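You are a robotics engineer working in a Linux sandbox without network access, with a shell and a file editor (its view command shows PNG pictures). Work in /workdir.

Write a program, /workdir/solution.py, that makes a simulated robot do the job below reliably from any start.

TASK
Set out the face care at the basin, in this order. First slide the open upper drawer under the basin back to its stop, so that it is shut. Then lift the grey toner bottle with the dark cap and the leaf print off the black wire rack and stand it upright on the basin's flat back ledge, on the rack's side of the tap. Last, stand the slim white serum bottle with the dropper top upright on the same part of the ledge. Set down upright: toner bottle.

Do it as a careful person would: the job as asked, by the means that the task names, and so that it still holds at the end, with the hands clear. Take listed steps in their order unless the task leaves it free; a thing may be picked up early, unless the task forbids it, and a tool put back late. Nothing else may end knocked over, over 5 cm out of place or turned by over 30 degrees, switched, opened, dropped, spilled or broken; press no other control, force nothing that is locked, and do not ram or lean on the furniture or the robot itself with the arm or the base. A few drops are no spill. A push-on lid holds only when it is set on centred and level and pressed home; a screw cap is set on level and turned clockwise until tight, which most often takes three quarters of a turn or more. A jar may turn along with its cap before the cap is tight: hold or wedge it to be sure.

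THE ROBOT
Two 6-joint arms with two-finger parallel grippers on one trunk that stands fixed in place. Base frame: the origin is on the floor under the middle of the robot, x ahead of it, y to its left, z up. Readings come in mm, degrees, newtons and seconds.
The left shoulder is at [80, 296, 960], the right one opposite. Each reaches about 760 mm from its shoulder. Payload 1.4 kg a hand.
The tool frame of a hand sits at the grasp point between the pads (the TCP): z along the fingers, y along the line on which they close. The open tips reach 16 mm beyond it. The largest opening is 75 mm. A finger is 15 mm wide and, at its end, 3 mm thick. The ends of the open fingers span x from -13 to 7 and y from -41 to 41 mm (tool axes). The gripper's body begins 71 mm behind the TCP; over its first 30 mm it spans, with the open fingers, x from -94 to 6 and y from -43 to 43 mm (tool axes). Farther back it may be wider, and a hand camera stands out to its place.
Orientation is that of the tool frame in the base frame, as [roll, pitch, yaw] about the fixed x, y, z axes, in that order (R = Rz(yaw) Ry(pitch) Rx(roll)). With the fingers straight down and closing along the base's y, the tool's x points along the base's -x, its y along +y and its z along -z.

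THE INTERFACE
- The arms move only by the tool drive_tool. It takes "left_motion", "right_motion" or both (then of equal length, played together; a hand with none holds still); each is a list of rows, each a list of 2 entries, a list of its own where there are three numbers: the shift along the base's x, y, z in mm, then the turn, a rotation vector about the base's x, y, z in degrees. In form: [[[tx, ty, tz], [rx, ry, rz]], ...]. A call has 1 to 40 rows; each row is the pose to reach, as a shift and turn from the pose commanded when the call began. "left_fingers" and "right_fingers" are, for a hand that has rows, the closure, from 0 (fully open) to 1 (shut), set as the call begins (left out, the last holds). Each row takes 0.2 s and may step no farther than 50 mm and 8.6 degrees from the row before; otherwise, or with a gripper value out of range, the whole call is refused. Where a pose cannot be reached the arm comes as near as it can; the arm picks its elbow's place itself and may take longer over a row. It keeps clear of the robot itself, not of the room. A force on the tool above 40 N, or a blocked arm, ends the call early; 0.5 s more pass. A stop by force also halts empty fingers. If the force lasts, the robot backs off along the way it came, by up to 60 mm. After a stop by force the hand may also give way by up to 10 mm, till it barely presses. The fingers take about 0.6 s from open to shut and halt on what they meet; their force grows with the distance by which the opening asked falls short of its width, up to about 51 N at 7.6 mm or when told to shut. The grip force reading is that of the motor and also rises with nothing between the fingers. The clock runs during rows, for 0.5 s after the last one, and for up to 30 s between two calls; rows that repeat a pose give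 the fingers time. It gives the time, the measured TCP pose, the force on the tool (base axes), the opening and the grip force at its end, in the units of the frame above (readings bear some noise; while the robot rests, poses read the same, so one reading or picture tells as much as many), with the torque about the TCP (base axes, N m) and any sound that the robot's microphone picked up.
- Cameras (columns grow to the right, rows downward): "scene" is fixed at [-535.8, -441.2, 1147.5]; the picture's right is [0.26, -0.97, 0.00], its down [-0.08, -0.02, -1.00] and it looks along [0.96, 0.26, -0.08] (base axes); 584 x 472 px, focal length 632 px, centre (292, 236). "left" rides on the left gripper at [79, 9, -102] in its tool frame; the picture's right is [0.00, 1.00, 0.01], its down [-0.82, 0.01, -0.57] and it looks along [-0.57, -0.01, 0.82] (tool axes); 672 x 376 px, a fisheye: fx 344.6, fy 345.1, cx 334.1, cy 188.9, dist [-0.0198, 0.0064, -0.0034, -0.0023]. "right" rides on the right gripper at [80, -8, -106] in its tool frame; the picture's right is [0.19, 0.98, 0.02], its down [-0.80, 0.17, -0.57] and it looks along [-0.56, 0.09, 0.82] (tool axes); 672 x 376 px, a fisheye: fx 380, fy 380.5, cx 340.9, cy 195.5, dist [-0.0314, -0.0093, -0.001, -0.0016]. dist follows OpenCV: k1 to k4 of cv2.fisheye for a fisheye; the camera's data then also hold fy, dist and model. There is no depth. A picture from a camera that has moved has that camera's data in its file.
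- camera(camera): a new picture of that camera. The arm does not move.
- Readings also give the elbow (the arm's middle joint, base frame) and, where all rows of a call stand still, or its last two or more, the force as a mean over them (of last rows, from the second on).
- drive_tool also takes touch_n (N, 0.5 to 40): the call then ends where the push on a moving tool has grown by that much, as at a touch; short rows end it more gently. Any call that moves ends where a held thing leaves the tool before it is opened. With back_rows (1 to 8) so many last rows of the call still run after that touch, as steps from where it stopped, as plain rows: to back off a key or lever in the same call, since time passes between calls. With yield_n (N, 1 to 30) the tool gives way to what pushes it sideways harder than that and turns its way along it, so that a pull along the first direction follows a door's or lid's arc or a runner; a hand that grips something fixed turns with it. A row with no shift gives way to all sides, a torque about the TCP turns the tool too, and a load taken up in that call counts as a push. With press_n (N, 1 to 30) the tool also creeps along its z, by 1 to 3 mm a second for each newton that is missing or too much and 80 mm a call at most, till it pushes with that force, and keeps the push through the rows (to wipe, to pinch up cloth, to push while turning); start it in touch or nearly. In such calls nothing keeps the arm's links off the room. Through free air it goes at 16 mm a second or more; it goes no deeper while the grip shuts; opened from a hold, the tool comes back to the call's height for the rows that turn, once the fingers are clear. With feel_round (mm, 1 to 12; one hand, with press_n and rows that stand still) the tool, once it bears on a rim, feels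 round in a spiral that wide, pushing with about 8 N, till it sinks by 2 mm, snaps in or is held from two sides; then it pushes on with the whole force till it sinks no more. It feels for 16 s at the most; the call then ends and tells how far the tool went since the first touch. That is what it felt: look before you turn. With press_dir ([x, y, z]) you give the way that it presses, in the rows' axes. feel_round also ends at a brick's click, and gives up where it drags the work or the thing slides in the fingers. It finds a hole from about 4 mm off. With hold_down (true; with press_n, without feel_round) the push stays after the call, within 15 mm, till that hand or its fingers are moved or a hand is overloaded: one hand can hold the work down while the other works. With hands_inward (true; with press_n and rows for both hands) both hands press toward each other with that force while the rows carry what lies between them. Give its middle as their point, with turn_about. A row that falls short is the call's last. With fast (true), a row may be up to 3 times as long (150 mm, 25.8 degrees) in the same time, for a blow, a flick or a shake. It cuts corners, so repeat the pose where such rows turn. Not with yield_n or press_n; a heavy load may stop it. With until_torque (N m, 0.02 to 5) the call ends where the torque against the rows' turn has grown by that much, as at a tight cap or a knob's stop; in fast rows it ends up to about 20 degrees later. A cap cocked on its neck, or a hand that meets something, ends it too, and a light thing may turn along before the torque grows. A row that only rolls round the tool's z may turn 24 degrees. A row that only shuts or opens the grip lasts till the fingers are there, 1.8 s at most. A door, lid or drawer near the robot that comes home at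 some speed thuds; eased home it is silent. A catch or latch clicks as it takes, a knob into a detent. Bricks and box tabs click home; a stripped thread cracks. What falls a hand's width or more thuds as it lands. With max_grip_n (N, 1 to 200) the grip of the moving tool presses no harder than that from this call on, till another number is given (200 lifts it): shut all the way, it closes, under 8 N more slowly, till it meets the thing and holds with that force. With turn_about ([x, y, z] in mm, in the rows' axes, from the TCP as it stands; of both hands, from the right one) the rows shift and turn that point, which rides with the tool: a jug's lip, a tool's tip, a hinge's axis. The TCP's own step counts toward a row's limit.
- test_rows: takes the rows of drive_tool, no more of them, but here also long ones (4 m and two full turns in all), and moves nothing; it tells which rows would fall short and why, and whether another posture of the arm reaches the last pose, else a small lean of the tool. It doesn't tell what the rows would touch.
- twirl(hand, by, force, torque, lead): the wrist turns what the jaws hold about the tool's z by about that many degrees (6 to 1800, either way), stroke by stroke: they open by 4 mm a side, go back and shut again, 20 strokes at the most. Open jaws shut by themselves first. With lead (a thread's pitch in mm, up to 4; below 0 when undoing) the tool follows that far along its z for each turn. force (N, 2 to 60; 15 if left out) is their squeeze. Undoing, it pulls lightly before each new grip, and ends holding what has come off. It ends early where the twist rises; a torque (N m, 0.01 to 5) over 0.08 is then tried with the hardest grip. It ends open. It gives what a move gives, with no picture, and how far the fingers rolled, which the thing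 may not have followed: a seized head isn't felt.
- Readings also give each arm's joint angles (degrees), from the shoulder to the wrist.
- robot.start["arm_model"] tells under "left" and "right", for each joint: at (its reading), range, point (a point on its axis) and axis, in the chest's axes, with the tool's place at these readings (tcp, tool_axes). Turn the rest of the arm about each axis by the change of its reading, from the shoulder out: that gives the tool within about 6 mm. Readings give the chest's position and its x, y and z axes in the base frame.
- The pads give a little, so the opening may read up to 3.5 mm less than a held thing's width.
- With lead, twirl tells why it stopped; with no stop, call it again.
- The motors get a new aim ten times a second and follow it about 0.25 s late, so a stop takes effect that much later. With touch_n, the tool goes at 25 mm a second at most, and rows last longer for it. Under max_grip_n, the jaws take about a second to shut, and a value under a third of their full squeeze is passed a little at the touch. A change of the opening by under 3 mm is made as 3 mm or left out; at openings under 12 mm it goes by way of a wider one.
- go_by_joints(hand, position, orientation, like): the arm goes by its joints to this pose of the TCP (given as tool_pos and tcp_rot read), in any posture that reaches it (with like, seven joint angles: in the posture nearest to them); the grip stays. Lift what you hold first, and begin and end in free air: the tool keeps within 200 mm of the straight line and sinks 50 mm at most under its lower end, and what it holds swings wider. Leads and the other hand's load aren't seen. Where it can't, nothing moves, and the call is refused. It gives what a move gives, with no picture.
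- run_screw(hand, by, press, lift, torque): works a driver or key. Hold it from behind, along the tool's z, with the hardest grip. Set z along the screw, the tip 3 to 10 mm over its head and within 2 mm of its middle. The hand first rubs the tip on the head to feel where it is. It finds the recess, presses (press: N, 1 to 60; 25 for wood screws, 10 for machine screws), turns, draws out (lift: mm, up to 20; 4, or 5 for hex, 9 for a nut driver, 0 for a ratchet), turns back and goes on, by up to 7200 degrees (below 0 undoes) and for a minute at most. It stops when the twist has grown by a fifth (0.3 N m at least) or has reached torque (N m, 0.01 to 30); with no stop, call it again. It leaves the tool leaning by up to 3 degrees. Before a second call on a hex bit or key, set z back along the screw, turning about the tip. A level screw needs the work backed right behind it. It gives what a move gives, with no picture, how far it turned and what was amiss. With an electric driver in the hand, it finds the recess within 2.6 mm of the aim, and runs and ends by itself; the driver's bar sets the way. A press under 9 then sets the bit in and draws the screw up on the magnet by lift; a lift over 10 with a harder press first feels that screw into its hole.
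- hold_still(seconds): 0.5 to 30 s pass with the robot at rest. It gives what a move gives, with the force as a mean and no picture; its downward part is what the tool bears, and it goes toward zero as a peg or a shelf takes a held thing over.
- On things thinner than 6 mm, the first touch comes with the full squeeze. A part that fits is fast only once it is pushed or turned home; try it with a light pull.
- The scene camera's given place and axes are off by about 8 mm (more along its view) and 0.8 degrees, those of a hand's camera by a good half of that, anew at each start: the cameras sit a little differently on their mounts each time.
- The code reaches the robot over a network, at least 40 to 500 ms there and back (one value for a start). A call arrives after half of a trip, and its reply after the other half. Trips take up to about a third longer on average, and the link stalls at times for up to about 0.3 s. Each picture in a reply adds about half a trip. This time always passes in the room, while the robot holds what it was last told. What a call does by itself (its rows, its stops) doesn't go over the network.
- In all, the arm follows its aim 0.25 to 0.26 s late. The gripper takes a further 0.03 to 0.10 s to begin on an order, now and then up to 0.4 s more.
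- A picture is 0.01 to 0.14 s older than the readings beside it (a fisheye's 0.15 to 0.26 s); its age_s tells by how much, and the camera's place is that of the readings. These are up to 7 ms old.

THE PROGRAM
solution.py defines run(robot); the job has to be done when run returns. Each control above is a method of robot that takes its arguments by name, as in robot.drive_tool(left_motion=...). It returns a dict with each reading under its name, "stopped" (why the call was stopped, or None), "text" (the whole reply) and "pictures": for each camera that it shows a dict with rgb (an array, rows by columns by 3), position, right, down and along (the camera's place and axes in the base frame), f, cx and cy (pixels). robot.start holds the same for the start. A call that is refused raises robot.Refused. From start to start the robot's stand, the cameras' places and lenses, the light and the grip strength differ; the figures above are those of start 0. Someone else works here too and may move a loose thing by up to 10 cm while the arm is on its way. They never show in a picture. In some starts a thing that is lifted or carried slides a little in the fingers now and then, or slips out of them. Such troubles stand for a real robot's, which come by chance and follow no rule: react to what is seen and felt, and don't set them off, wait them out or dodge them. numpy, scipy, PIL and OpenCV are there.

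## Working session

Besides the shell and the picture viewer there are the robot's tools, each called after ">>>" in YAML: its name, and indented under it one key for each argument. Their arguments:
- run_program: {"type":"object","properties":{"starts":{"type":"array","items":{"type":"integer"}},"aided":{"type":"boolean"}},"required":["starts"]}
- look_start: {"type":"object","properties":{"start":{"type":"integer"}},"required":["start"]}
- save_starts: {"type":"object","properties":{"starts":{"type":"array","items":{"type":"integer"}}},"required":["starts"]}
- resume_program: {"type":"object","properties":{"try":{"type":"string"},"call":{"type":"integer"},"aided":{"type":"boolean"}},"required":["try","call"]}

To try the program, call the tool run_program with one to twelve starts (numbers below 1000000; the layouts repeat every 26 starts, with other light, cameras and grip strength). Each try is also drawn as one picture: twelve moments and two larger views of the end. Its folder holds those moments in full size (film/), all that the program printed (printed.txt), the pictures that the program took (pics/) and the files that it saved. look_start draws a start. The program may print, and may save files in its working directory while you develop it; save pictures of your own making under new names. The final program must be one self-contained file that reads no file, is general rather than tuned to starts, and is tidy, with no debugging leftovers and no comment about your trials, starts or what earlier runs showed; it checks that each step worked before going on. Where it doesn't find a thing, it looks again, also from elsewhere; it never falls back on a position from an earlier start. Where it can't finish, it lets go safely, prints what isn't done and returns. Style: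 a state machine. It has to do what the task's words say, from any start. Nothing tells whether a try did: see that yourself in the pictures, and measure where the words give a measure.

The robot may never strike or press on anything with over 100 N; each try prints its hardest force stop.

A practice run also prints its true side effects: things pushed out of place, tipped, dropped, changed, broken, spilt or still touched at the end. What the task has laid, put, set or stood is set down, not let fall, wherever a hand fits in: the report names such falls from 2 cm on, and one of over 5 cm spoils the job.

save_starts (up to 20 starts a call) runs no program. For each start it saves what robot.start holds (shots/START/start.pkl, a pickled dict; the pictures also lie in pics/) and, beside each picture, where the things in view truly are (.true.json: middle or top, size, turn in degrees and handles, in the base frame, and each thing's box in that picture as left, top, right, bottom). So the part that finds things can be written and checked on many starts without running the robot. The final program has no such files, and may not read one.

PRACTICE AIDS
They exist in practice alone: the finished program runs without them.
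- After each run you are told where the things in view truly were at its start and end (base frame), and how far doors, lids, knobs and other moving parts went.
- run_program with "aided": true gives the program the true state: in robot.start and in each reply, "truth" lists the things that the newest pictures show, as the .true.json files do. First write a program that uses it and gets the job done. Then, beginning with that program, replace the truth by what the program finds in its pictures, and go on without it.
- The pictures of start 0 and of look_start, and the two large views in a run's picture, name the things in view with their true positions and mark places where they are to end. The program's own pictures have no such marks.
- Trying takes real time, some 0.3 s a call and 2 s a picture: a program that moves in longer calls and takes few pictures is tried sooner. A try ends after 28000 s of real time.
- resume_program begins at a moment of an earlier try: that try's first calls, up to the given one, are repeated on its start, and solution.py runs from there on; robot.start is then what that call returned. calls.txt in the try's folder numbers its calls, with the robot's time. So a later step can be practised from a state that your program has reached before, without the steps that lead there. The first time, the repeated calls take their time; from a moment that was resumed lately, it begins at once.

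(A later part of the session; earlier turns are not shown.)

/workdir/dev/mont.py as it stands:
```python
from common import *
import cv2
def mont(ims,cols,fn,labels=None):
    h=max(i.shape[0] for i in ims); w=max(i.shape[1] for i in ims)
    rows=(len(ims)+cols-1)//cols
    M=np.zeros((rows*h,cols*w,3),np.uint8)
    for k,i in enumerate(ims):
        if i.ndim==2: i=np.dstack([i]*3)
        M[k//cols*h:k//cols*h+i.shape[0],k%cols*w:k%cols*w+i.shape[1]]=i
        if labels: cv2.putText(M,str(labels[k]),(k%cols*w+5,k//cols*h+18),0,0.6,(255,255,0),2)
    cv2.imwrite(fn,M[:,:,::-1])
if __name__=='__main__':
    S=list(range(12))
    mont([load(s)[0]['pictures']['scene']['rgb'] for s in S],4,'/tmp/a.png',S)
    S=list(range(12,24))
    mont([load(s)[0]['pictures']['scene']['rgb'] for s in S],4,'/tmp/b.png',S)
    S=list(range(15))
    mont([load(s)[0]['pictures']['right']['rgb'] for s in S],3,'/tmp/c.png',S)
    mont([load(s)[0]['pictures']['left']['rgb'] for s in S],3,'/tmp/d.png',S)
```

>>> run_program:
  starts: [42,47,48,49,50,51,57,58]
  aided: true

```text
start 42: the program ran to its end; ended at 343 s after 155 calls; force stops 0; side effects: none; picture: runs/017_start42/film.png
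truly, at the start (base frame, mm): upper vanity drawer middle [556.0, 198.0, 594.0], slid to 80.0 (shut 0.0, open 290.0); face toner bottle middle [651.0, -244.0, 1064.0], turned -153.0 degrees; basin ledge top [679.0, -154.0, 842.0], turned -133.0 degrees; face serum bottle middle [570.0, -285.0, 1069.0], turned -150.0 degrees; pothos vine middle [481.0, -304.0, 829.0], turned to 0.0 degrees (shut -25.0, open 25.0); hair oil bottle pump middle [337.0, -271.0, 703.0], slid to -0.0 (shut 0.0, open 14.0); face cleanser bottle pump middle [269.0, -226.0, 695.0], slid to -0.0 (shut 0.0, open 14.0); pothos vine middle [484.0, -304.0, 1097.0], turned to 0.0 degrees (shut -25.0, open 25.0); hair oil pump bottle middle [337.0, -276.0, 609.0], turned -173.0 degrees; face cleanser pump bottle middle [270.0, -230.0, 605.0], turned -163.0 degrees; toothpaste tube middle [200.0, -343.0, 618.0], turned 157.0 degrees; mascara middle [374.0, -236.0, 597.0], turned -133.0 degrees; door handle middle [447.0, 583.0, 1013.0], turned to -0.0 degrees (shut 0.0, open 40.0); self tan tube middle [393.0, -164.0, 628.0], turned -158.0 degrees; hair mask jar middle [294.0, -154.0, 603.0], turned -163.0 degrees; lipstick middle [255.0, -372.0, 576.0], turned -133.0 degrees
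truly, at the end (base frame, mm): upper vanity drawer middle [615.0, 144.0, 594.0], slid to -0.0 (shut 0.0, open 290.0); face toner bottle middle [627.0, -172.0, 900.0], turned -120.0 degrees; basin ledge top [679.0, -154.0, 842.0], turned -133.0 degrees; face serum bottle middle [702.0, -87.0, 905.0], turned -121.0 degrees; travel shampoo bottle middle [632.0, -196.0, 1040.0], turned -170.0 degrees; micellar water bottle middle [609.0, -268.0, 1090.0], turned -145.0 degrees; pothos vine middle [481.0, -304.0, 829.0], turned to 0.0 degrees (shut -25.0, open 25.0); pothos vine middle [484.0, -304.0, 1097.0], turned to 0.0 degrees (shut -25.0, open 25.0); basin mixer collar middle [799.0, -27.0, 954.0], turned to 90.0 degrees (shut 0.0, open 90.0); basin tap lever middle [800.0, -24.0, 981.0], turned to -0.0 degrees (shut 0.0, open 25.0); basin plug middle [688.0, 73.0, 781.0], slid to -0.0 (shut 0.0, open 18.0); door handle middle [447.0, 583.0, 1013.0], turned to -0.0 degrees (shut 0.0, open 40.0); hair oil bottle pump middle [337.0, -271.0, 703.0], slid to -0.0 (shut 0.0, open 14.0); sea shell middle [766.0, -172.0, 1224.0], turned -165.0 degrees; self tan tube middle [393.0, -164.0, 628.0], turned -158.0 degrees; face cleanser bottle pump middle [269.0, -226.0, 695.0], slid to -0.0 (shut 0.0, open 14.0)
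truly, parts that move: upper vanity drawer slides from 0 (shut) to 290 (open) mm: 80 at the start, -0 to 80 on the way, -0 at the end; pothos vine turns from -25 (shut) to 25 (open) degrees: 0 at the start, 0 to 0 on the way, 0 at the end; hair oil bottle pump slides from 0 (shut) to 14 (open) mm: -0 at the start, -0 to -0 on the way, -0 at the end; face cleanser bottle pump slides from 0 (shut) to 14 (open) mm: -0 at the start, -0 to -0 on the way, -0 at the end; pothos vine turns from -25 (shut) to 25 (open) degrees: 0 at the start, 0 to 0 on the way, 0 at the end; door handle turns from 0 (shut) to 40 (open) degrees: -0 at the start, -0 to -0 on the way, -0 at the end; basin plug slides from 0 (shut) to 18 (open) mm: -0 at the start, -0 to -0 on the way, -0 at the end; pothos vine turns from -25 (shut) to 25 (open) degrees: -0 at the start, -0 to -0 on the way, -0 at the end
lift: the toner has slid in the fingers and is put back for a new grip
carry: the way is out of reach
The job is done.

start 47: the program ran to its end; ended at 273 s after 134 calls; force stops 0; side effects: none; picture: runs/017_start47/film.png
truly, at the start (base frame, mm): upper vanity drawer middle [586.0, 151.0, 600.0], slid to 80.0 (shut 0.0, open 290.0); face toner bottle middle [674.0, -295.0, 1074.0], turned -154.0 degrees; basin ledge top [703.0, -203.0, 848.0], turned -134.0 degrees; face serum bottle middle [593.0, -326.0, 1073.0], turned -149.0 degrees; pothos vine middle [504.0, -351.0, 836.0], turned to 0.0 degrees (shut -25.0, open 25.0); hair oil bottle pump middle [360.0, -316.0, 709.0], slid to -0.0 (shut 0.0, open 14.0); face cleanser bottle pump middle [293.0, -269.0, 701.0], slid to -0.0 (shut 0.0, open 14.0); pothos vine middle [506.0, -351.0, 1104.0],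 turned to 0.0 degrees (shut -25.0, open 25.0); hair oil pump bottle middle [360.0, -320.0, 615.0], turned -174.0 degrees; door handle middle [482.0, 537.0, 1019.0], turned to -0.0 degrees (shut 0.0, open 40.0); mascara middle [398.0, -281.0, 603.0], turned -134.0 degrees; self tan tube middle [418.0, -209.0, 626.0], turned -159.0 degrees; hair mask jar middle [318.0, -198.0, 615.0], turned -164.0 degrees; face cleanser pump bottle middle [294.0, -274.0, 611.0], turned -164.0 degrees; travel shampoo bottle middle [657.0, -251.0, 1045.0], turned 180.0 degrees; micellar water bottle middle [638.0, -322.0, 1100.0], turned -152.0 degrees
truly, at the end (base frame, mm): upper vanity drawer middle [643.0, 95.0, 600.0], slid to -0.0 (shut 0.0, open 290.0); face toner bottle middle [719.0, -165.0, 909.0], turned -144.0 degrees; basin ledge top [703.0, -203.0, 848.0], turned -134.0 degrees; face serum bottle middle [663.0, -224.0, 908.0], turned -105.0 degrees; travel shampoo bottle middle [657.0, -251.0, 1045.0], turned 180.0 degrees; micellar water bottle middle [638.0, -322.0, 1100.0], turned -152.0 degrees; pothos vine middle [504.0, -351.0, 836.0], turned to 0.0 degrees (shut -25.0, open 25.0); pothos vine middle [506.0, -351.0, 1104.0], turned to 0.0 degrees (shut -25.0, open 25.0); basin mixer collar middle [826.0, -78.0, 960.0], turned to 90.0 degrees (shut 0.0, open 90.0); basin plug middle [716.0, 24.0, 787.0], slid to -0.0 (shut 0.0, open 18.0); door handle middle [482.0, 537.0, 1019.0], turned to -0.0 degrees (shut 0.0, open 40.0); basin tap lever middle [827.0, -75.0, 988.0], turned to -0.0 degrees (shut 0.0, open 25.0); hair oil bottle pump middle [360.0, -316.0, 709.0], slid to -0.0 (shut 0.0, open 14.0); self tan tube middle [418.0, -209.0, 626.0], turned -159.0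 degrees; face cleanser bottle pump middle [293.0, -269.0, 701.0], slid to -0.0 (shut 0.0, open 14.0); sea shell middle [820.0, -216.0, 1231.0], turned 145.0 degrees
truly, parts that move: upper vanity drawer slides from 0 (shut) to 290 (open) mm: 80 at the start, -0 to 80 on the way, -0 at the end; pothos vine turns from -25 (shut) to 25 (open) degrees: 0 at the start, 0 to 0 on the way, 0 at the end; hair oil bottle pump slides from 0 (shut) to 14 (open) mm: -0 at the start, -0 to -0 on the way, -0 at the end; face cleanser bottle pump slides from 0 (shut) to 14 (open) mm: -0 at the start, -0 to -0 on the way, -0 at the end; pothos vine turns from -25 (shut) to 25 (open) degrees: 0 at the start, 0 to 0 on the way, 0 at the end; door handle turns from 0 (shut) to 40 (open) degrees: -0 at the start, -0 to -0 on the way, -0 at the end; pothos vine turns from -25 (shut) to 25 (open) degrees: -0 at the start, -0 to -0 on the way, -0 at the end; basin tap lever turns from 0 (shut) to 25 (open) degrees: -0 at the start, -0 to -0 on the way, -0 at the end
The job is done.

start 48: the program ran to its end; ended at 364 s after 181 calls; force stops 4, the hardest at 40 N; side effects: none; picture: runs/017_start48/film.png
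truly, at the start (base frame, mm): upper vanity drawer middle [495.0, 46.0, 605.0], slid to 80.0 (shut 0.0, open 290.0); face toner bottle middle [554.0, -402.0, 1078.0], turned -157.0 degrees; basin ledge top [589.0, -315.0, 853.0], turned -137.0 degrees; face serum bottle middle [465.0, -421.0, 1081.0], turned -144.0 degrees; pothos vine middle [381.0, -449.0, 840.0], turned to 0.0 degrees (shut -25.0, open 25.0); hair oil bottle pump middle [239.0, -404.0, 714.0], slid to -0.0 (shut 0.0, open 14.0); door handle middle [417.0, 438.0, 1024.0], turned to -0.0 degrees (shut 0.0, open 40.0); face cleanser bottle pump middle [175.0, -353.0, 706.0], slid to -0.0 (shut 0.0, open 14.0); self tan tube middle [304.0, -302.0, 631.0], turned -162.0 degrees; pothos vine middle [383.0, -449.0, 1109.0], turned to 0.0 degrees (shut -25.0, open 25.0); face toner bottle middle [239.0, -221.0, 631.0], turned -167.0 degrees; mascara middle [279.0, -372.0, 609.0], turned -137.0 degrees; travel shampoo bottle middle [542.0, -354.0, 1051.0], turned -135.0 degrees; hair mask jar middle [205.0, -283.0, 614.0], turned -167.0 degrees; hair oil pump bottle middle [239.0, -409.0, 620.0], turned -177.0 degrees; face cleanser pump bottle middle [176.0, -358.0, 616.0], turned -167.0 degrees
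truly, at the end (base frame, mm): upper vanity drawer middle [549.0, -13.0, 605.0], slid to -0.0 (shut 0.0, open 290.0); face toner bottle middle [624.0, -280.0, 914.0], turned -147.0 degrees; basin ledge top [589.0, -315.0, 853.0], turned -137.0 degrees; face serum bottle middle [583.0, -321.0, 917.0], turned -155.0 degrees; travel shampoo bottle middle [542.0, -354.0, 1051.0], turned -135.0 degrees; door handle middle [417.0, 438.0, 1024.0], turned to -0.0 degrees (shut 0.0, open 40.0); micellar water bottle middle [512.0, -423.0, 1099.0], turned -157.0 degrees; pothos vine middle [381.0, -449.0, 840.0], turned to 0.0 degrees (shut -25.0, open 25.0); basin mixer collar middle [719.0, -197.0, 965.0], turned to 90.0 degrees (shut 0.0, open 90.0); basin tap lever middle [721.0, -195.0, 993.0], turned to -0.0 degrees (shut 0.0, open 25.0); basin plug middle [617.0, -89.0, 792.0], slid to -0.0 (shut 0.0, open 18.0); pothos vine middle [383.0, -449.0, 1109.0], turned to 0.0 degrees (shut -25.0, open 25.0); hair oil bottle pump middle [239.0, -404.0, 714.0], slid to -0.0 (shut 0.0, open 14.0); self tan tube middle [304.0, -302.0, 631.0], turned -162.0 degrees; votive candle middle [574.0, -453.0, 1246.0], turned -161.0 degrees; sea shell middle [700.0, -348.0, 1251.0], turned -92.0 degrees
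truly, parts that move: upper vanity drawer slides from 0 (shut) to 290 (open) mm: 80 at the start, -0 to 80 on the way, -0 at the end; pothos vine turns from -25 (shut) to 25 (open) degrees: 0 at the start, 0 to 0 on the way, 0 at the end; hair oil bottle pump slides from 0 (shut) to 14 (open) mm: -0 at the start, -0 to -0 on the way, -0 at the end; door handle turns from 0 (shut) to 40 (open) degrees: -0 at the start, -0 to -0 on the way, -0 at the end; face cleanser bottle pump slides from 0 (shut) to 14 (open) mm: -0 at the start, -0 to -0 on the way, -0 at the end; pothos vine turns from -25 (shut) to 25 (open) degrees: 0 at the start, 0 to 0 on the way, 0 at the end; basin tap lever turns from 0 (shut) to 25 (open) degrees: -0 at the start, -0 to -0 on the way, -0 at the end; basin mixer collar turns from 0 (shut) to 90 (open) degrees: 90 at the start, 90 to 90 on the way, 90 at the end
push_drawer: the left arm was stopped: stopped in row 1 (left hand): the force on the tool passed its limit at 40 N (the readings are from after the stop); the commanded pose is now the measured one
push_drawer: the left arm was stopped: stopped in row 1 (left hand): the force on the tool passed its limit at 40 N (the readings are from after the stop); the commanded pose is now the measured one
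push_drawer: the left arm was stopped: stopped in row 1 (left hand): the force on the tool passed its limit at 40 N (the readings are from after the stop); the commanded pose is now the measured one
push_drawer: the left arm was stopped: stopped in row 1 (left hand): the force on the tool passed its limit at 40 N (the readings are from after the stop); the commanded pose is now the measured one
The job is done.

start 49: the program ran to its end; ended at 241 s after 119 calls; force stops 0; side effects: none; picture: runs/017_start49/film.png
truly, at the start (base frame, mm): upper vanity drawer middle [504.0, -60.0, 602.0], slid to 80.0 (shut 0.0, open 290.0); face toner bottle middle [616.0, -498.0, 1072.0], turned -151.0 degrees; basin ledge top [640.0, -407.0, 850.0], turned -131.0 degrees; face serum bottle middle [528.0, -537.0, 1078.0], turned -146.0 degrees; door handle middle [381.0, 321.0, 1021.0], turned to -0.0 degrees (shut 0.0, open 40.0); pothos vine middle [449.0, -565.0, 837.0], turned to 0.0 degrees (shut -25.0, open 25.0); basin plug middle [641.0, -180.0, 789.0], slid to -0.0 (shut 0.0, open 18.0); self tan tube middle [355.0, -428.0, 637.0], turned -156.0 degrees; travel shampoo bottle middle [600.0, -446.0, 1048.0], turned -158.0 degrees; face toner bottle middle [282.0, -355.0, 627.0], turned -161.0 degrees; oak door middle [198.0, 537.0, 998.0], turned to 9.0 degrees (shut 0.0, open 100.0); hair oil bottle pump middle [303.0, -537.0, 711.0], slid to -0.0 (shut 0.0, open 14.0); face cleanser bottle pump middle [233.0, -494.0, 703.0], slid to -0.0 (shut 0.0, open 14.0); hand cream tube middle [530.0, -296.0, 609.0], turned -132.0 degrees; hair mask jar middle [255.0, -421.0, 608.0], turned -161.0 degrees; roll-on middle [567.0, -255.0, 600.0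], turned -155.0 degrees
truly, at the end (base frame, mm): upper vanity drawer middle [565.0, -112.0, 602.0], slid to -0.0 (shut 0.0, open 290.0); face toner bottle middle [673.0, -373.0, 907.0], turned -142.0 degrees; basin ledge top [640.0, -407.0, 850.0], turned -131.0 degrees; face serum bottle middle [623.0, -406.0, 914.0], turned -139.0 degrees; door handle middle [381.0, 321.0, 1021.0], turned to -0.0 degrees (shut 0.0, open 40.0); travel shampoo bottle middle [600.0, -446.0, 1048.0], turned -158.0 degrees; micellar water bottle middle [576.0, -524.0, 1099.0], turned -151.0 degrees; pothos vine middle [449.0, -565.0, 837.0], turned to 0.0 degrees (shut -25.0, open 25.0); basin mixer collar middle [756.0, -275.0, 962.0], turned to 90.0 degrees (shut 0.0, open 90.0); basin plug middle [641.0, -180.0, 789.0], slid to -0.0 (shut 0.0, open 18.0); basin tap lever middle [757.0, -273.0, 989.0], turned to -0.0 degrees (shut 0.0, open 25.0); pothos vine middle [451.0, -565.0, 1105.0], turned to 0.0 degrees (shut -25.0, open 25.0); oak door middle [198.0, 537.0, 998.0], turned to 9.0 degrees (shut 0.0, open 100.0); hand cream tube middle [593.0, -350.0, 609.0], turned -132.0 degrees; hair oil bottle pump middle [303.0, -537.0, 711.0], slid to -0.0 (shut 0.0, open 14.0); roll-on middle [630.0, -309.0, 600.0], turned -154.0 degrees
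truly, parts that move: upper vanity drawer slides from 0 (shut) to 290 (open) mm: 80 at the start, -0 to 80 on the way, -0 at the end; door handle turns from 0 (shut) to 40 (open) degrees: -0 at the start, -0 to -0 on the way, -0 at the end; pothos vine turns from -25 (shut) to 25 (open) degrees: 0 at the start, 0 to 0 on the way, 0 at the end; basin plug slides from 0 (shut) to 18 (open) mm: -0 at the start, -0 to -0 on the way, -0 at the end; oak door turns from 0 (shut) to 100 (open) degrees: 9 at the start, 9 to 9 on the way, 9 at the end; hair oil bottle pump slides from 0 (shut) to 14 (open) mm: -0 at the start, -0 to -0 on the way, -0 at the end; face cleanser bottle pump slides from 0 (shut) to 14 (open) mm: -0 at the start, -0 to -0 on the way, -0 at the end; pothos vine turns from -25 (shut) to 25 (open) degrees: 0 at the start, 0 to 0 on the way, 0 at the end
The job is done.

start 50: the program ran to its end; ended at 309 s after 131 calls; force stops 0; side effects: none; picture: runs/017_start50/film.png
truly, at the start (base frame, mm): upper vanity drawer middle [493.0, 36.0, 598.0], slid to 80.0 (shut 0.0, open 290.0); face toner bottle middle [547.0, -414.0, 1068.0], turned -163.0 degrees; basin ledge top [581.0, -327.0, 846.0], turned -138.0 degrees; face serum bottle middle [459.0, -437.0, 1074.0], turned -158.0 degrees; pothos vine middle [371.0, -458.0, 833.0], turned to 0.0 degrees (shut -25.0, open 25.0); travel shampoo bottle middle [530.0, -366.0, 1044.0], turned 152.0 degrees; door handle middle [421.0, 429.0, 1017.0], turned to -0.0 degrees (shut 0.0, open 40.0); micellar water bottle middle [503.0, -435.0, 1093.0], turned -158.0 degrees; hair oil bottle pump middle [230.0, -411.0, 707.0], slid to -0.0 (shut 0.0, open 14.0); pothos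 vine middle [373.0, -458.0, 1102.0], turned to 0.0 degrees (shut -25.0, open 25.0); self tan tube middle [296.0, -310.0, 631.0], turned -163.0 degrees; face cleanser bottle pump middle [167.0, -359.0, 699.0], slid to -0.0 (shut 0.0, open 14.0); basin plug middle [612.0, -102.0, 785.0], slid to -0.0 (shut 0.0, open 18.0); hand cream tube middle [486.0, -202.0, 602.0], turned -140.0 degrees; mascara middle [270.0, -380.0, 599.0], turned -138.0 degrees; face toner bottle middle [233.0, -228.0, 621.0], turned -168.0 degrees
truly, at the end (base frame, mm): upper vanity drawer middle [546.0, -24.0, 598.0], slid to -0.0 (shut 0.0, open 290.0); face toner bottle middle [626.0, -303.0, 903.0], turned -153.0 degrees; basin ledge top [581.0, -327.0, 846.0], turned -138.0 degrees; face serum bottle middle [574.0, -333.0, 910.0], turned -167.0 degrees; travel shampoo bottle middle [530.0, -366.0, 1044.0], turned 152.0 degrees; door handle middle [421.0, 429.0, 1017.0], turned to -0.0 degrees (shut 0.0, open 40.0); micellar water bottle middle [503.0, -435.0, 1093.0], turned -158.0 degrees; pothos vine middle [371.0, -458.0, 833.0], turned to 0.0 degrees (shut -25.0, open 25.0); pothos vine middle [373.0, -458.0, 1102.0], turned to 0.0 degrees (shut -25.0, open 25.0); basin mixer collar middle [713.0, -212.0, 958.0], turned to 90.0 degrees (shut 0.0, open 90.0); basin tap lever middle [715.0, -209.0, 986.0], turned to -0.0 degrees (shut 0.0, open 25.0); basin plug middle [612.0, -102.0, 785.0], slid to -0.0 (shut 0.0, open 18.0); hair oil bottle pump middle [230.0, -411.0, 707.0], slid to -0.0 (shut 0.0, open 14.0); votive candle middle [559.0, -467.0, 1239.0], turned -86.0 degrees; self tan tube middle [296.0, -310.0, 631.0], turned -163.0 degrees; oak door middle [268.0, 668.0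, 994.0], turned to 9.0 degrees (shut 0.0, open 100.0)
truly, parts that move: upper vanity drawer slides from 0 (shut) to 290 (open) mm: 80 at the start, -0 to 80 on the way, -0 at the end; pothos vine turns from -25 (shut) to 25 (open) degrees: 0 at the start, 0 to 0 on the way, 0 at the end; door handle turns from 0 (shut) to 40 (open) degrees: -0 at the start, -0 to -0 on the way, -0 at the end; hair oil bottle pump slides from 0 (shut) to 14 (open) mm: -0 at the start, -0 to -0 on the way, -0 at the end; pothos vine turns from -25 (shut) to 25 (open) degrees: 0 at the start, 0 to 0 on the way, 0 at the end; face cleanser bottle pump slides from 0 (shut) to 14 (open) mm: -0 at the start, -0 to -0 on the way, -0 at the end; basin plug slides from 0 (shut) to 18 (open) mm: -0 at the start, -0 to -0 on the way, -0 at the end; pothos vine turns from -25 (shut) to 25 (open) degrees: -0 at the start, -0 to -0 on the way, -0 at the end
set_down: the right arm was stopped: stopped in row 1 (right hand): the held thing left the tool; the commanded pose is now the measured one
The job is done.

start 51: the program ran to its end; ended at 261 s after 120 calls; force stops 0; side effects: none; picture: runs/017_start51/film.png
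truly, at the start (base frame, mm): upper vanity drawer middle [500.0, -46.0, 596.0], slid to 80.0 (shut 0.0, open 290.0); face toner bottle middle [611.0, -486.0, 1068.0], turned -151.0 degrees; basin ledge top [636.0, -394.0, 844.0], turned -131.0 degrees; face serum bottle middle [531.0, -521.0, 1068.0], turned -159.0 degrees; door handle middle [377.0, 334.0, 1014.0], turned to -0.0 degrees (shut 0.0, open 40.0); pothos vine middle [444.0, -551.0, 831.0], turned to 0.0 degrees (shut -25.0, open 25.0); travel shampoo bottle middle [594.0, -439.0, 1041.0], turned 166.0 degrees; self tan tube middle [351.0, -414.0, 633.0], turned -156.0 degrees; basin plug middle [637.0, -166.0, 782.0], slid to -0.0 (shut 0.0, open 18.0); face toner bottle middle [277.0, -342.0, 621.0], turned -161.0 degrees; hair oil bottle pump middle [298.0, -523.0, 704.0], slid to -0.0 (shut 0.0, open 14.0); face cleanser bottle pump middle [229.0, -480.0, 696.0], slid to -0.0 (shut 0.0, open 14.0); hand cream tube middle [525.0, -282.0, 601.0], turned -132.0 degrees; oak door middle [194.0, 551.0, 992.0], turned to 9.0 degrees (shut 0.0, open 100.0); hair mask jar middle [251.0, -407.0, 604.0], turned -161.0 degrees; pothos vine middle [446.0, -551.0, 1099.0], turned to 0.0 degrees (shut -25.0, open 25.0)
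truly, at the end (base frame, mm): upper vanity drawer middle [561.0, -98.0, 596.0], slid to -0.0 (shut 0.0, open 290.0); face toner bottle middle [680.0, -367.0, 904.0], turned -152.0 degrees; basin ledge top [636.0, -394.0, 844.0], turned -131.0 degrees; face serum bottle middle [631.0, -403.0, 903.0], turned -173.0 degrees; door handle middle [377.0, 334.0, 1014.0], turned to -0.0 degrees (shut 0.0, open 40.0); travel shampoo bottle middle [594.0, -439.0, 1041.0], turned 166.0 degrees; micellar water bottle middle [573.0, -511.0, 1092.0], turned -151.0 degrees; pothos vine middle [444.0, -551.0, 831.0], turned to 0.0 degrees (shut -25.0, open 25.0); pothos vine middle [446.0, -551.0, 1099.0], turned to 0.0 degrees (shut -25.0, open 25.0); basin mixer collar middle [751.0, -262.0, 956.0], turned to 90.0 degrees (shut 0.0, open 90.0); basin tap lever middle [752.0, -260.0, 983.0], turned to -0.0 degrees (shut 0.0, open 25.0); basin plug middle [637.0, -166.0, 782.0], slid to -0.0 (shut 0.0, open 18.0); oak door middle [194.0, 551.0, 992.0], turned to 9.0 degrees (shut 0.0, open 100.0); hair oil bottle pump middle [298.0, -523.0, 704.0], slid to -0.0 (shut 0.0, open 14.0); sea shell middle [728.0, -413.0, 1226.0], turned -170.0 degrees; self tan tube middle [351.0, -414.0, 633.0], turned -156.0 degrees
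truly, parts that move: upper vanity drawer slides from 0 (shut) to 290 (open) mm: 80 at the start, 0 to 80 on the way, -0 at the end; door handle turns from 0 (shut) to 40 (open) degrees: -0 at the start, -0 to -0 on the way, -0 at the end; pothos vine turns from -25 (shut) to 25 (open) degrees: 0 at the start, 0 to 0 on the way, 0 at the end; basin plug slides from 0 (shut) to 18 (open) mm: -0 at the start, -0 to -0 on the way, -0 at the end; hair oil bottle pump slides from 0 (shut) to 14 (open) mm: -0 at the start, -0 to -0 on the way, -0 at the end; face cleanser bottle pump slides from 0 (shut) to 14 (open) mm: -0 at the start, -0 to -0 on the way, -0 at the end; oak door turns from 0 (shut) to 100 (open) degrees: 9 at the start, 9 to 9 on the way, 9 at the end; pothos vine turns from -25 (shut) to 25 (open) degrees: 0 at the start, 0 to 0 on the way, 0 at the end
The job is done.

start 57: the program ran to its end; ended at 262 s after 124 calls; force stops 0; side effects: none; picture: runs/017_start57/film.png
truly, at the start (base frame, mm): upper vanity drawer middle [487.0, -122.0, 595.0], slid to 80.0 (shut 0.0, open 290.0); face toner bottle middle [520.0, -574.0, 1066.0], turned -161.0 degrees; basin ledge top [560.0, -488.0, 844.0], turned -141.0 degrees; face serum bottle middle [431.0, -587.0, 1069.0], turned -173.0 degrees; door handle middle [432.0, 274.0, 1014.0], turned to -0.0 degrees (shut 0.0, open 40.0); basin plug middle [600.0, -264.0, 782.0], slid to -0.0 (shut 0.0, open 18.0); oak door middle [289.0, 519.0, 992.0], turned to 9.0 degrees (shut 0.0, open 100.0); travel shampoo bottle middle [514.0, -521.0, 1041.0], turned -155.0 degrees; hand cream tube middle [470.0, -359.0, 596.0], turned -142.0 degrees; basin mixer collar middle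 [697.0, -379.0, 956.0], turned to 90.0 degrees (shut 0.0, open 90.0); pothos vine middle [344.0, -610.0, 831.0], turned to 0.0 degrees (shut -25.0, open 25.0); roll-on middle [514.0, -325.0, 588.0], turned -165.0 degrees; basin tap lever middle [698.0, -376.0, 983.0], turned to -0.0 degrees (shut 0.0, open 25.0); self tan tube middle [276.0, -459.0, 628.0], turned -166.0 degrees; plasters box middle [566.0, -281.0, 589.0], turned -135.0 degrees; face toner bottle middle [216.0, -374.0, 614.0], turned -171.0 degrees
truly, at the end (base frame, mm): upper vanity drawer middle [537.0, -184.0, 595.0], slid to 0.0 (shut 0.0, open 290.0); face toner bottle middle [608.0, -469.0, 902.0], turned -160.0 degrees; basin ledge top [560.0, -488.0, 844.0], turned -141.0 degrees; face serum bottle middle [552.0, -496.0, 905.0], turned 169.0 degrees; door handle middle [432.0, 274.0, 1014.0], turned to -0.0 degrees (shut 0.0, open 40.0); travel shampoo bottle middle [514.0, -521.0, 1041.0], turned -155.0 degrees; basin mixer collar middle [697.0, -379.0, 956.0], turned to 90.0 degrees (shut 0.0, open 90.0); basin tap lever middle [698.0, -376.0, 983.0], turned to -0.0 degrees (shut 0.0, open 25.0); basin plug middle [600.0, -264.0, 782.0], slid to -0.0 (shut 0.0, open 18.0); micellar water bottle middle [477.0, -593.0, 1094.0], turned -161.0 degrees; oak door middle [289.0, 519.0, 992.0], turned to 9.0 degrees (shut 0.0, open 100.0); pothos vine middle [344.0, -610.0, 831.0], turned to 0.0 degrees (shut -25.0, open 25.0); pothos vine middle [346.0, -610.0, 1099.0], turned to 0.0 degrees (shut -25.0, open 25.0); sea shell middle [658.0, -506.0, 1226.0], turned 157.0 degrees; votive candle middle [539.0, -614.0, 1237.0], turned -111.0 degrees; hand cream tube middle [523.0, -424.0, 596.0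], turned -142.0 degrees
truly, parts that move: upper vanity drawer slides from 0 (shut) to 290 (open) mm: 80 at the start, 0 to 80 on the way, 0 at the end; door handle turns from 0 (shut) to 40 (open) degrees: -0 at the start, -0 to -0 on the way, -0 at the end; basin plug slides from 0 (shut) to 18 (open) mm: -0 at the start, -0 to -0 on the way, -0 at the end; oak door turns from 0 (shut) to 100 (open) degrees: 9 at the start, 9 to 9 on the way, 9 at the end; basin mixer collar turns from 0 (shut) to 90 (open) degrees: 90 at the start, 90 to 90 on the way, 90 at the end; pothos vine turns from -25 (shut) to 25 (open) degrees: 0 at the start, 0 to 0 on the way, 0 at the end; basin tap lever turns from 0 (shut) to 25 (open) degrees: -0 at the start, -0 to -0 on the way, -0 at the end; pothos vine turns from -25 (shut) to 25 (open) degrees: 0 at the start, 0 to 0 on the way, 0 at the end
The job is done.

start 58: the program ran to its end; ended at 252 s after 130 calls; force stops 0; side effects: none; picture: runs/017_start58/film.png
truly, at the start (base frame, mm): upper vanity drawer middle [620.0, 6.0, 599.0], slid to 80.0 (shut 0.0, open 290.0); face toner bottle middle [671.0, -443.0, 1072.0], turned -158.0 degrees; basin ledge top [707.0, -357.0, 847.0], turned -138.0 degrees; face serum bottle middle [580.0, -470.0, 1074.0], turned -158.0 degrees; pothos vine middle [497.0, -487.0, 834.0], turned to 0.0 degrees (shut -25.0, open 25.0); door handle middle [549.0, 400.0, 1018.0], turned to -0.0 degrees (shut 0.0, open 40.0); hair oil bottle pump middle [356.0, -440.0, 708.0], slid to -0.0 (shut 0.0, open 14.0); face cleanser bottle pump middle [293.0, -388.0, 700.0], slid to -0.0 (shut 0.0, open 14.0); self tan tube middle [422.0, -339.0, 627.0], turned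 -163.0 degrees; face toner bottle middle [359.0, -257.0, 625.0], turned -168.0 degrees; hair mask jar middle [324.0, -318.0, 606.0], turned -168.0 degrees; mascara middle [396.0, -409.0, 605.0], turned -138.0 degrees; pothos vine middle [499.0, -487.0, 1103.0], turned to 0.0 degrees (shut -25.0, open 25.0); face cleanser pump bottle middle [294.0, -392.0, 610.0], turned -168.0 degrees; hair oil pump bottle middle [356.0, -444.0, 614.0], turned -178.0 degrees; travel shampoo bottle middle [661.0, -394.0, 1045.0], turned -132.0 degrees
truly, at the end (base frame, mm): upper vanity drawer middle [673.0, -54.0, 599.0], slid to -0.0 (shut 0.0, open 290.0); face toner bottle middle [740.0, -321.0, 908.0], turned -146.0 degrees; basin ledge top [707.0, -357.0, 847.0], turned -138.0 degrees; face serum bottle middle [687.0, -349.0, 910.0], turned -147.0 degrees; door handle middle [549.0, 400.0, 1018.0], turned to -0.0 degrees (shut 0.0, open 40.0); basin plug middle [739.0, -131.0, 786.0], slid to -0.0 (shut 0.0, open 18.0); travel shampoo bottle middle [661.0, -394.0, 1045.0], turned -132.0 degrees; basin mixer collar middle [840.0, -241.0, 959.0], turned to 90.0 degrees (shut 0.0, open 90.0); basin tap lever middle [841.0, -239.0, 987.0], turned to -0.0 degrees (shut 0.0, open 25.0); micellar water bottle middle [628.0, -464.0, 1097.0], turned -158.0 degrees; oak door middle [396.0, 639.0, 995.0], turned to 9.0 degrees (shut 0.0, open 100.0); pothos vine middle [497.0, -487.0, 834.0], turned to 0.0 degrees (shut -25.0, open 25.0); pothos vine middle [499.0, -487.0, 1103.0], turned to 0.0 degrees (shut -25.0, open 25.0); roll-on middle [710.0, -258.0, 597.0], turned -163.0 degrees; hand cream tube middle [668.0, -294.0, 599.0], turned -140.0 degrees; plasters box middle [758.0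, -210.0, 596.0], turned -133.0 degrees
truly, parts that move: upper vanity drawer slides from 0 (shut) to 290 (open) mm: 80 at the start, 0 to 80 on the way, -0 at the end; pothos vine turns from -25 (shut) to 25 (open) degrees: 0 at the start, 0 to 0 on the way, 0 at the end; door handle turns from 0 (shut) to 40 (open) degrees: -0 at the start, -0 to -0 on the way, -0 at the end; hair oil bottle pump slides from 0 (shut) to 14 (open) mm: -0 at the start, -0 to -0 on the way, -0 at the end; face cleanser bottle pump slides from 0 (shut) to 14 (open) mm: -0 at the start, -0 to -0 on the way, -0 at the end; pothos vine turns from -25 (shut) to 25 (open) degrees: 0 at the start, 0 to 0 on the way, 0 at the end; oak door turns from 0 (shut) to 100 (open) degrees: 9 at the start, 9 to 9 on the way, 9 at the end; basin plug slides from 0 (shut) to 18 (open) mm: -0 at the start, -0 to -0 on the way, -0 at the end
The job is done.
```

```bash
cd /workdir/dev && python3 sm.py 017; awk '/^find_bottles/{exit} {print}' ../runs/017_start48/out.txt | cut -c1-130 | head -90
```

```text
== 017_start42
pushF12 
  | g21.1 e-0.3 T(0.92,0.,0.6) s-0.5 ft[66.5 36.9 165.6] set_d{ton: 2} relea{ton: 2} 
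  | g36.7 T(0.60,-40.7,1.3) l-40.4 T(1.06,-40.3,2.5) s0.5 ft[66.5 36.1 164.5] set_d{ton: 2} relea{ton: 2} 
  | g36.4 T(0.66,0.8,-1.7) l0.5 RECOVER T(1.06,1.,-2.3) T(1.11,1.7,-2.5) l-0.9 lift{ton: 3} c-6.2 carry{ton: 3} T(0.85,-1.9,-2.3) s-1.6 ft[45.7 -22.4 2.6] set_d{ton: 3} relea{ton: 2} 
  | g26.0 T(0.97,0.1,0.8) l0.7 c carry{ser: 2} T(0.99,0.2,0.6) s0.7 ft[-66.1 -29. 0.3]
== 017_start47
pushF10 
  | g20.7 e T(0.99,0.5,0.5) s0.7 ft[66.7 42.2 164.8] 
  | g36.4 T(0.62,-1.5,-1.3) l1.1 c1.1 T(0.81,-1.,-1.6) s-1.1 ft[-41.2 -12.5 1.6] set_d{ton: 2} 
  | g25.2 T(0.90,0.8,-0.3) l2.1 c0.4 T(0.99,1.,-0.9) s ft[40.5 -12.2 0.6]
== 017_start48
pushF30 RECOVER pushF29 RECOVER pushF34 RECOVER pushF31 RECOVER 
  | g20.7 e0.9 T(1.29,-0.1,-0.4) s-0.2 ft[68.7 39.4 164.7] 
  | g35.7 T(0.70,-0.1,-0.3) l-0.2 c1.1 T(0.88,0.4,-1.) s0.7 ft[-50.5 0.7 -0.2] 
  | g24.3 T(0.95,0.1,-0.1) l c0.6 T(1.00,0.,0.5) s1.3 ft[10.1 0.8 -0.8] set_d{ser: 2}
== 017_start49
pushF10 
  | g22.1 e-0.1 T(1.17,0.7,0.1) s1.2 ft[69.4 38.4 163.3] 
  | g38.7 T(0.68,-0.1,0.1) l-0.3 c0.7 T(0.89,-0.1,-0.7) s0.8 ft[-50.1 2.9 -0.3] 
  | g25.6 T(0.89,0.9,0.6) l0.4 c-0.1 T(0.92,0.7,0.4) s0.6 ft[9.2 -12.6 -0.1]
== 017_start50
pushF9 
  | g20.6 e-13.7 edge_{ton: 2} T(1.21,-14.2,-0.5) s-6.6 ft[67. 36.7 171.6] RECOVER 
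  | g36.5 T(0.63,-0.3,-0.4) l0.8 c0.6 T(0.85,0.3,-1.4) s2.2 ft[-49.8 13.3 -1.2] 
  | g25.2 T(0.88,0.1,-0.1) l0.8 c1.1 T(0.94,0.1,-0.2) s1.2 ft[8.9 1.2 -0.6]
== 017_start51
pushF10 
  | g20.9 e-0.1 T(1.10,-0.7,1.2) s1.2 ft[67.2 41.5 163.8] set_d{ton: 2} relea{ton: 2} 
  | g36.1 T(0.81,-0.5,-0.1) l-0.6 c0.4 T(0.98,-0.7,0.3) s0.6 ft[-51.3 15.1 -0.5] 
  | g25.5 T(0.79,-0.2,0.3) l0.1 c T(1.00,-0.1,0.6) s0.1 ft[9.7 2.1 -0.6]
== 017_start57
pushF11 
  | g21.6 e-0.8 T(1.33,-0.3,0.7) s0.9 ft[69.4 38.2 163.6] set_d{ton: 2} relea{ton: 2} 
  | g37.8 T(0.77,-0.4,0.4) l-1.4 c-0.9 T(0.91,-1.1,0.6) s1.3 ft[-50.1 13.5 -1.8] 
  | g25.9 T(0.85,0.4,0.8) l0.2 c-0.1 T(1.00,0.2,0.4) s0.9 ft[10.2 2.1 -0.9]
== 017_start58
pushF13 
  | g21.1 e0.1 T(1.23,-0.6,0.3) s-1.9 ft[65.2 40.9 166.9] 
  | g36.3 T(0.72,-0.1,-0.9) l-1.3 c-0.7 T(0.92,0.1,-1.) s-0.3 ft[-49.5 0.9 1.4] set_d{ton: 2} 
  | g24.1 T(0.98,0.3,0.7) l c-0.9 T(1.11,0.6,-0.1) s-0.6 ft[9.3 -13.9 1.1]
find_room
 v01 n 112 jump 
 v02 n 98 jump 
 v03 n 389 jump 
 opening 81.00
 4 t12 r 18 [35.9 -268.2 190.3 115.9 43.8 4. ] F [0 2 -4] g 75.00 dr 80.0 
 v04 n 104 jump [0. 0. 0.]
 v05 n 437 jump [-20. 1. 11.4]
measure_drawer
 push right 4.76 [-94.2 -390.7 -99.8 115.2 66.2 -166.9]
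 push left 2.23 [-218.1 -400.8 -93.4 85.7 20.4 -0.2]
 6 t18 r 18 [196.5 -212.6 31.5 -172.4 89.5 49.9] F [-1 1 2] g 75.00 dr 80.0 
 7 t22 l 16 [-172.6 -383.8 185.3 122. 34.3 -3.5] F [-2 4 0] g 75.00 dr 80.0 
 v06 n 110 jump [-0. 0. -0.]
 v07 n 286 jump [20.1 -2.2 11.3]
 9 t25 l 8 [-152.5 -510. 62.6 119.3 73.7 6.5] F [1 2 1] g 75.00 dr 80.0 
 v08 n 56 jump [-5.9 -1.8 -3.7]
 opening 82.00
push_drawer
 push left 2.33 [-183.6 -395.9 -103.3 79.5 22. 1.2]
 11 t28 l 4 [-152.7 -504.9 67.8 117. 72.4 4.4] F [1 0 1] g 0.00 dr 80.0 
 12 t37 l 37 [-181.3 -505.3 -104.7 79.4 22.4 0.8] F [0 1 2] g 0.00 dr 80.0 
 13 t38 l 1 [-183.9 -500.5 -102.5 79.2 21.7 1.5] F [-1 0 5] g 0.00 dr 80.0 
 14 t38 l 1 [-185. -492.1 -105.8 80. 22.4 0.3] F [-1 -4 6] g 0.00 dr 76.1 
 15 t39 l 1 [-185.3 -478.6 -106. 79.8 23. -0.1] F [0 -4 3] g 0.00 dr 63.1 
 16 t40 l 1 [-184.9 -464.3 -107. 80. 22.8 0.4] F [0 -4 5] g 0.00 dr 48.7 
 17 t41 l 1 [-185.2 -451. -107.2 79.8 22.9 0.2] F [0 -4 2] g 0.00 dr 36.1 
 18 t42 l 1 [-185. -438.8 -107.2 80. 23.2 -0. ] F [-1 -4 5] g 0.00 dr 24.3 
 19 t43 l 1 [-184.5 -425.5 -105.6 79.9 22.5 0.9] F [0 -3 4] g 0.00 dr 0.1 heard: thud
 20 t44 l 1 [-186.7 -416.4 -102.9 80.1 22.1 1. ] F [-1 -3 2] g 0.00 dr -0.0 
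 21 t44 l 1 [-186.6 -415.1 -105.4 79.8 22.6 0.3] F [1 -7 4] g 0.00 dr -0.0 
 22 t45 l 1 [-186.8 -413.6 -108.1 79.9 23.3 -0.4] F [0 -9 6] g 0.00 dr -0.0 
 23 t46 l 1 [-186.3 -412.1 -111.1 79.8 23.9 -1.3] F [0 -14 7] g 0.00 dr -0.0 
 24 t47 l 1 [-186.9 -411.3 -113.4 79.8 24.6 -2.1] F [0 -15 8] g 0.00 dr -0.0 
 25 t48 l 1 [-187.2 -409.9 -115.7 79.7 25.3 -3. ] F [1 -20 10] g 0.00 dr -0.0 
 26 t49 l 1 [-187.5 -408.8 -118.4 79.7 26.1 -3.7] F [1 -23 12] g 0.00 dr -0.0 
 27 t50 l 1 [-187.5 -407.9 -120.7 79.7 26.9 -4.6] F [1 -27 13] g 0.00 dr -0.0 
 28 t51 l 1 [-183.2 -411.4 -126.4 78.4 28.3 -7. ] F [0 -1 0] g 0.00 dr -0.0 stopped in row 1 (left hand): the force on the tool pa
recover
 29 t51 l 1 [-184. -411.8 -126.1 78.5 28.3 -6.9] F [0 0 0] g 0.00 dr -0.0 
 30 t54 l 11 [-201.9 -478.3 -84.8 79.7 27.1 -5.4] F [0 3 -2] g 0.00 dr -0.0 
measure_drawer
 push right 5.18 [-88.3 -392.8 -89.4 141.9 67.5 -122.1]
 push left 2.08 [-152. -400.7 -102.6 72.6 18. -41. ]
 31 t61 l 28 [-158.5 -524.2 48.8 123.7 61.8 11.2] F [-1 0 -3] g 75.00 dr -0.0 
 v09 n 97 jump [3.4 0.4 0.9]
 opening 10.00
push_drawer
 push left 2.11 [-187.9 -399.6 -93.5 73.6 18.6 28.9]
 33 t64 l 4 [-157.8 -527.6 47. 124.3 62.5 11.7] F [0 0 -3] g 0.00 dr -0.0 
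 34 t72 l 35 [-188.4 -435.1 -92.9 73.1 17.7 28.7] F [0 2 2] g 0.00 dr -0.0 
 35 t73 l 1 [-189.1 -423.1 -90.6 73.7 17.8 29. ] F [-1 -1 -5] g 0.00 dr -0.0 
 36 t74 l 1 [-188.9 -422.4 -90.6 73.6 17.9 28.7] F [1 -8 2] g 0.00 dr -0.0 
 37 t75 l 1 [-189.5 -421.2 -89.7 73.1 17.7 28.6] F [2 -15 11] g 0.00 dr -0.0 
 38 t76 l 1 [-189.7 -420.4 -90.2 72.4 17.7 26.9] F [2 -20 11] g 0.00 dr -0.0 
 39 t76 l 1 [-189. -419.8 -90.3 72.3 17.7 26.3] F [0 -25 14] g 0.00 dr -0.0 
 40 t78 l 1 [-185.2 -423. -91.6 70.8 17.5 24.5] F [-1 -2 0] g 0.00 dr -0.0 stopped in row 1 (left hand): the force on the tool pas
recover
 41 t78 l 1 [-187. -423. -92.4 71.6 17.9 24.7] F [1 -1 0] g 0.00 dr -0.0 
 42 t81 l 10 [-213. -492.4 -68.7 72.5 18.2 25.7] F [0 2 -3] g 0.00 dr -0.0 
measure_drawer
 push right 2.65 [-41.6 -390.2 -100.3 104.2 59.3 -157.6]
 push left 1.89 [-152.9 -398.9 -91. 84.4 30.6 -120.7]
 43 t88 l 29 [-177.3 -498.5 62.1 110.7 53.8 -1.9] F [-2 1 -1] g 75.00 dr -0.0 
 v10 n 245 jump [-0.1 1. 1.4]
 opening 34.00
push_drawer
 push left 2.13 [-136.5 -400.2 -96. 80.7 25.4 -72.1]
 45 t91 l 4 [-177.5 -498.2 62.2 111.2 54.2 -1.5] F [0 1 -2] g 0.00 dr -0.0 
 46 t98 l 31 [-135.7 -459.8 -93.3 79.5 26.7 -72.2] F [0 2 5] g 0.00 dr -0.0 
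 47 t99 l 1 [-139.9 -442.3 -92. 80.5 25.7 -71.7] F [0 -2 2] g 0.00 dr -0.0 
 48 t100 l 1 [-139.6 -431.6 -91.9 80.4 25.3 -71.4] F [0 -2 3] g 0.00 dr -0.0 
 49 t101 l 1 [-139.9 -424.4 -91.1 80.4 25.3 -71.4] F [0 -3 3] g 0.00 dr -0.0 
 50 t102 l 1 [-139.3 -420.9 -91. 80.4 25.5 -71.6] F [1 -6 5] g 0.00 dr -0.0 
 51 t102 l 1 [-139.1 -420.3 -91.4 79.8 25.4 -72.9] F [1 -12 10] g 0.00 dr -0.0 
 52 t103 l 1 [-139. -419.9 -91.5 79.3 25.8 -73.9] F [-1 -15 10] g 0.00 dr -0.0 
 53 t104 l 1 [-138.7 -419.5 -91.8 78.5 26. -75. ] F [-2 -20 11] g 0.00 dr -0.0 
 54 t105 l 1 [-138.4 -418.7 -92.1 77.7 26.3 -76.5] F [-2 -26 15] g 0.00 dr -0.0 
 55 t106 l 1 [-138.3 -418.2 -92.2 76.5 26.5 -78. ] F [-3 -29 17] g 0.00 dr -0.0 
 56 t107 l 1 [-131.9 -422.6 -94.1 74.1 26.8 -80.5] F [-1 -1 -3] g 0.00 dr -0.0 stopped in row 1 (left hand): the force on the tool
recover
 57 t108 l 1 [-135.2 -422. -94.9 75.2 27. -79.8] F [-1 -1 0] g 0.00 dr -0.0 
 58 t110 l 11 [-158.1 -487.5 -58.3 77.3 26.5 -77.9] F [-2 4 -4] g 0.00 dr -0.0 
measure_drawer
 push right 4.13 [-50. -394.2 -88.5 122.4 65.9 -141.9]
 push left 1.99 [-165.2 -400.4 -93.5 82.7 20.8 -68.4]
 59 t118 l 32 [-41.1 -492.8 67.2 98.5 61.6 4.8] F [-2 3 -2] g 75.00 dr -0.0 
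 v11 n 158 jump [0.9 0.6 0.3]
 opening 9.00
push_drawer
```

```bash
cd /workdir/dev && grep -B14 -A14 "left the tool" ../runs/017_start50/out.txt | cut -c1-190
```

```text
 44 t116 r 5 [83. 39.7 267.9 77.9 18. -0.3] F [7 -6 -5] g 29.30 
 45 t118 r 1 [83. 40.9 268.3 77.8 18. -0.1] F [4 -4 -3] g 29.30 
 v17 n 139 jump [-0.1 0.2 -0.1] se[164.8 2.7 13.6 126.3] to[83. 45.1 20. 114.5]
 47 t120 r 1 [81.3 41.8 269.3 78.1 17.7 0.3] F [-1 0 3] g 29.30 
 48 t121 r 1 [82.6 41.9 265. 78. 18.1 -0. ] F [3 -2 -2] g 29.30 
 49 t122 r 1 [82.9 42. 268. 78. 18.1 -0.1] F [6 -3 -3] g 29.30 
grip
 50 t124 r 4 [82.6 41.8 268.2 78. 18.1 -0.1] F [0 0 1] g 20.60 
edge_aside
 52 t127 r 6 [73.8 35.9 282.8 77.4 17.1 0.8] F [6 -3 -4] g 20.40 tontilt 2 foot [73.5 41.2 178.7] true[2.6 -0.8 -13.7] 
set_down
 v18 track 1.21 [0.8 -0. -14.2 -2.4 -0.5 0.6] 1442
 v19 n 125 jump [0. -0.2 0.2] se[164.8 2.5 13.6 126.2]
 54 t130 r 2 [70. 33.5 289.8 78.4 18.6 2.3] F [4 -2 -3] g 21.40 foot [70.6 37.5 171.3] true[-4. -3.9 -6.3] 
 55 t131 r 2 [66.8 32.2 290.1 78.7 18.3 2.5] F [2 -2 0] g 0.00 foot [67. 36.7 171.6] true[-0.6 -2.9 -6.6] stopped in row 1 (right hand): the held thing left the tool; the commanded pose is n
recover
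 56 t132 r 1 [67.3 32.6 290.4 78.6 18.4 2.5] F [0 0 1] g 0.00 
 57 t134 r 4 [67.3 32.6 290.4 78.6 18.4 2.5] F [2 -1 -2] g 29.00 
 58 t137 r 11 [52.5 -41.5 316.8 78.7 18.2 2.8] F [7 0 -5] g 29.00 
find_bottles
 59 t140 r 10 [-41.6 -186.7 245.7 103.6 24.3 -2.3] F [-1 0 -1] g 74.90 
 v20 n 401 jump [-1.3 0.7 -0. ] se[165. 2.4 13.6 126.5]
 61 t148 r 30 [187.2 -135.8 267.8 119.1 23. 14.6] F [-3 0 4] g 74.90 
 v21 n 398 jump [1.5 -1. 0.1] se[164.3 1.7 13.6 126.5]
 63 t155 r 22 [148.2 -92.8 273.3 79.9 33.3 13.3] F [5 0 -6] g 74.90 
 v22 n 348 jump [1. 0.2 -0.3] se[164.3 1.7 13.6 126.5]
 survey ton[66. 32.9 115.1] mic[129.8 28.9 163.9] ser[164.5 0.9 125.6] sha[63.5 -5.2 67.9]
 v23 n 403 jump [0.1 -0.1 -0.2] to[65.5 33.7 19.9 114.4] se[164.3 1.4 13.5 126.4]
choose_grasp
```

```bash
cd /workdir/dev && cat pv.py; python3 pv.py 017_start48 2 7 8 9 10 11 12;  awk '/^find_bottles/{exit} {print}' ../runs/017_start48/out.txt | cut -c1-130 | tail -n +91
```

```text
import sys,glob,cv2,numpy as np,pickle,os
from mont import mont
# pv.py run cols item... ; item = call number or vNN
if os.path.exists('/tmp/a.png'): os.remove('/tmp/a.png')
r=sys.argv[1]; cols=int(sys.argv[2]); ims=[]; C={}
for it in sys.argv[3:]:
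    rr=r
    if ':' in it: rr,it=it.split(':')
    if it[0]=='v': im=cv2.imread(f'../runs/{rr}/{it}.jpg')[:,:,::-1]
    else:
        if rr not in C: C[rr]=pickle.load(open(f'../runs/{rr}/rec.pkl','rb'))
        (k,p),=C[rr][int(it)][2]['pictures'].items(); im=((p['rgb']/255.)**.7*255).astype(np.uint8)
        if k!='scene': im=im[::-1,::-1]
    if cols>3 and im.shape[1]==672: im=im[:,170:510]
    ims.append(im)
mont(ims,cols,'/tmp/a.png',sys.argv[3:])
 push left 2.09 [-139.6 -400.8 -96.8 75.1 20.4 -51.9]
 61 t121 l 4 [-41.7 -493.3 66.5 97.8 61.8 4.4] F [-1 0 -2] g 0.00 dr -0.0 
 62 t129 l 36 [-142.4 -430. -98.7 75.8 20.1 -51.8] F [2 -1 6] g 0.00 dr -0.0 
 63 t130 l 2 [-138.2 -434.7 -100.3 75.1 20.7 -52.7] F [0 1 -3] g 0.00 dr -0.0 
 64 t131 l 1 [-138.5 -434.9 -99.7 75.2 20.6 -52.5] F [1 2 -4] g 0.00 dr -0.0 
 65 t132 l 1 [-139.4 -434.7 -98.1 75.2 20.5 -52.2] F [0 3 -7] g 0.00 dr -0.0 
 66 t133 l 1 [-142.9 -424.5 -93.3 75.8 20. -51.6] F [0 -2 -2] g 0.00 dr -0.0 
 67 t134 l 1 [-142.5 -421.6 -92.7 75.4 19.9 -51.5] F [1 -9 8] g 0.00 dr -0.0 
 68 t135 l 1 [-142.5 -421. -92.7 74.9 20.2 -52.9] F [0 -13 8] g 0.00 dr -0.0 
 69 t135 l 1 [-142.3 -420.5 -92.6 74.6 20.3 -53.8] F [-2 -19 10] g 0.00 dr -0.0 
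 70 t136 l 1 [-141.9 -420. -93.2 73.8 20.4 -55.3] F [-2 -22 13] g 0.00 dr -0.0 
 71 t137 l 1 [-141.2 -419.7 -93.3 72.8 20.3 -56.4] F [-5 -27 14] g 0.00 dr -0.0 
 72 t138 l 1 [-135.1 -423.3 -93.7 70.3 20.2 -59. ] F [0 -1 -1] g 0.00 dr -0.0 stopped in row 1 (left hand): the force on the tool 
recover
 73 t139 l 1 [-137.9 -422.8 -94.6 71.1 20.6 -58.7] F [0 -2 0] g 0.00 dr -0.0 
 74 t142 l 11 [-165.7 -491. -66.8 73. 20.5 -57.3] F [0 2 -4] g 0.00 dr -0.0 
measure_drawer
 push right 2.64 [-62.2 -396. -91.4 101.5 60.7 168.6]
 push left 1.98 [-155.4 -400.8 -96.4 74.8 20.5 -57.2]
 76 t152 l 41 [-26.3 -557.9 105. 110.2 49.9 11.2] F [-1 3 2] g 75.00 dr -0.0 
 v12 n 240 jump [2. 0.2 2.9]
 opening 4.00Traceback (most recent call last):
  File "/workdir/dev/pv.py", line 12, in <module>
    (k,p),=C[rr][int(it)][2]['pictures'].items(); im=((p['rgb']/255.)**.7*255).astype(np.uint8)
    ^^^^^^
ValueError: not enough values to unpack (expected 1, got 0)
```

View /tmp/a.png

```text
The path /tmp/a.png does not exist. Please provide a valid path.
```

```bash
cd /workdir/dev && python3 pv.py 017_start48 2 v07 v08 v09 v10 v11 v12
```

```text
(no output)
```

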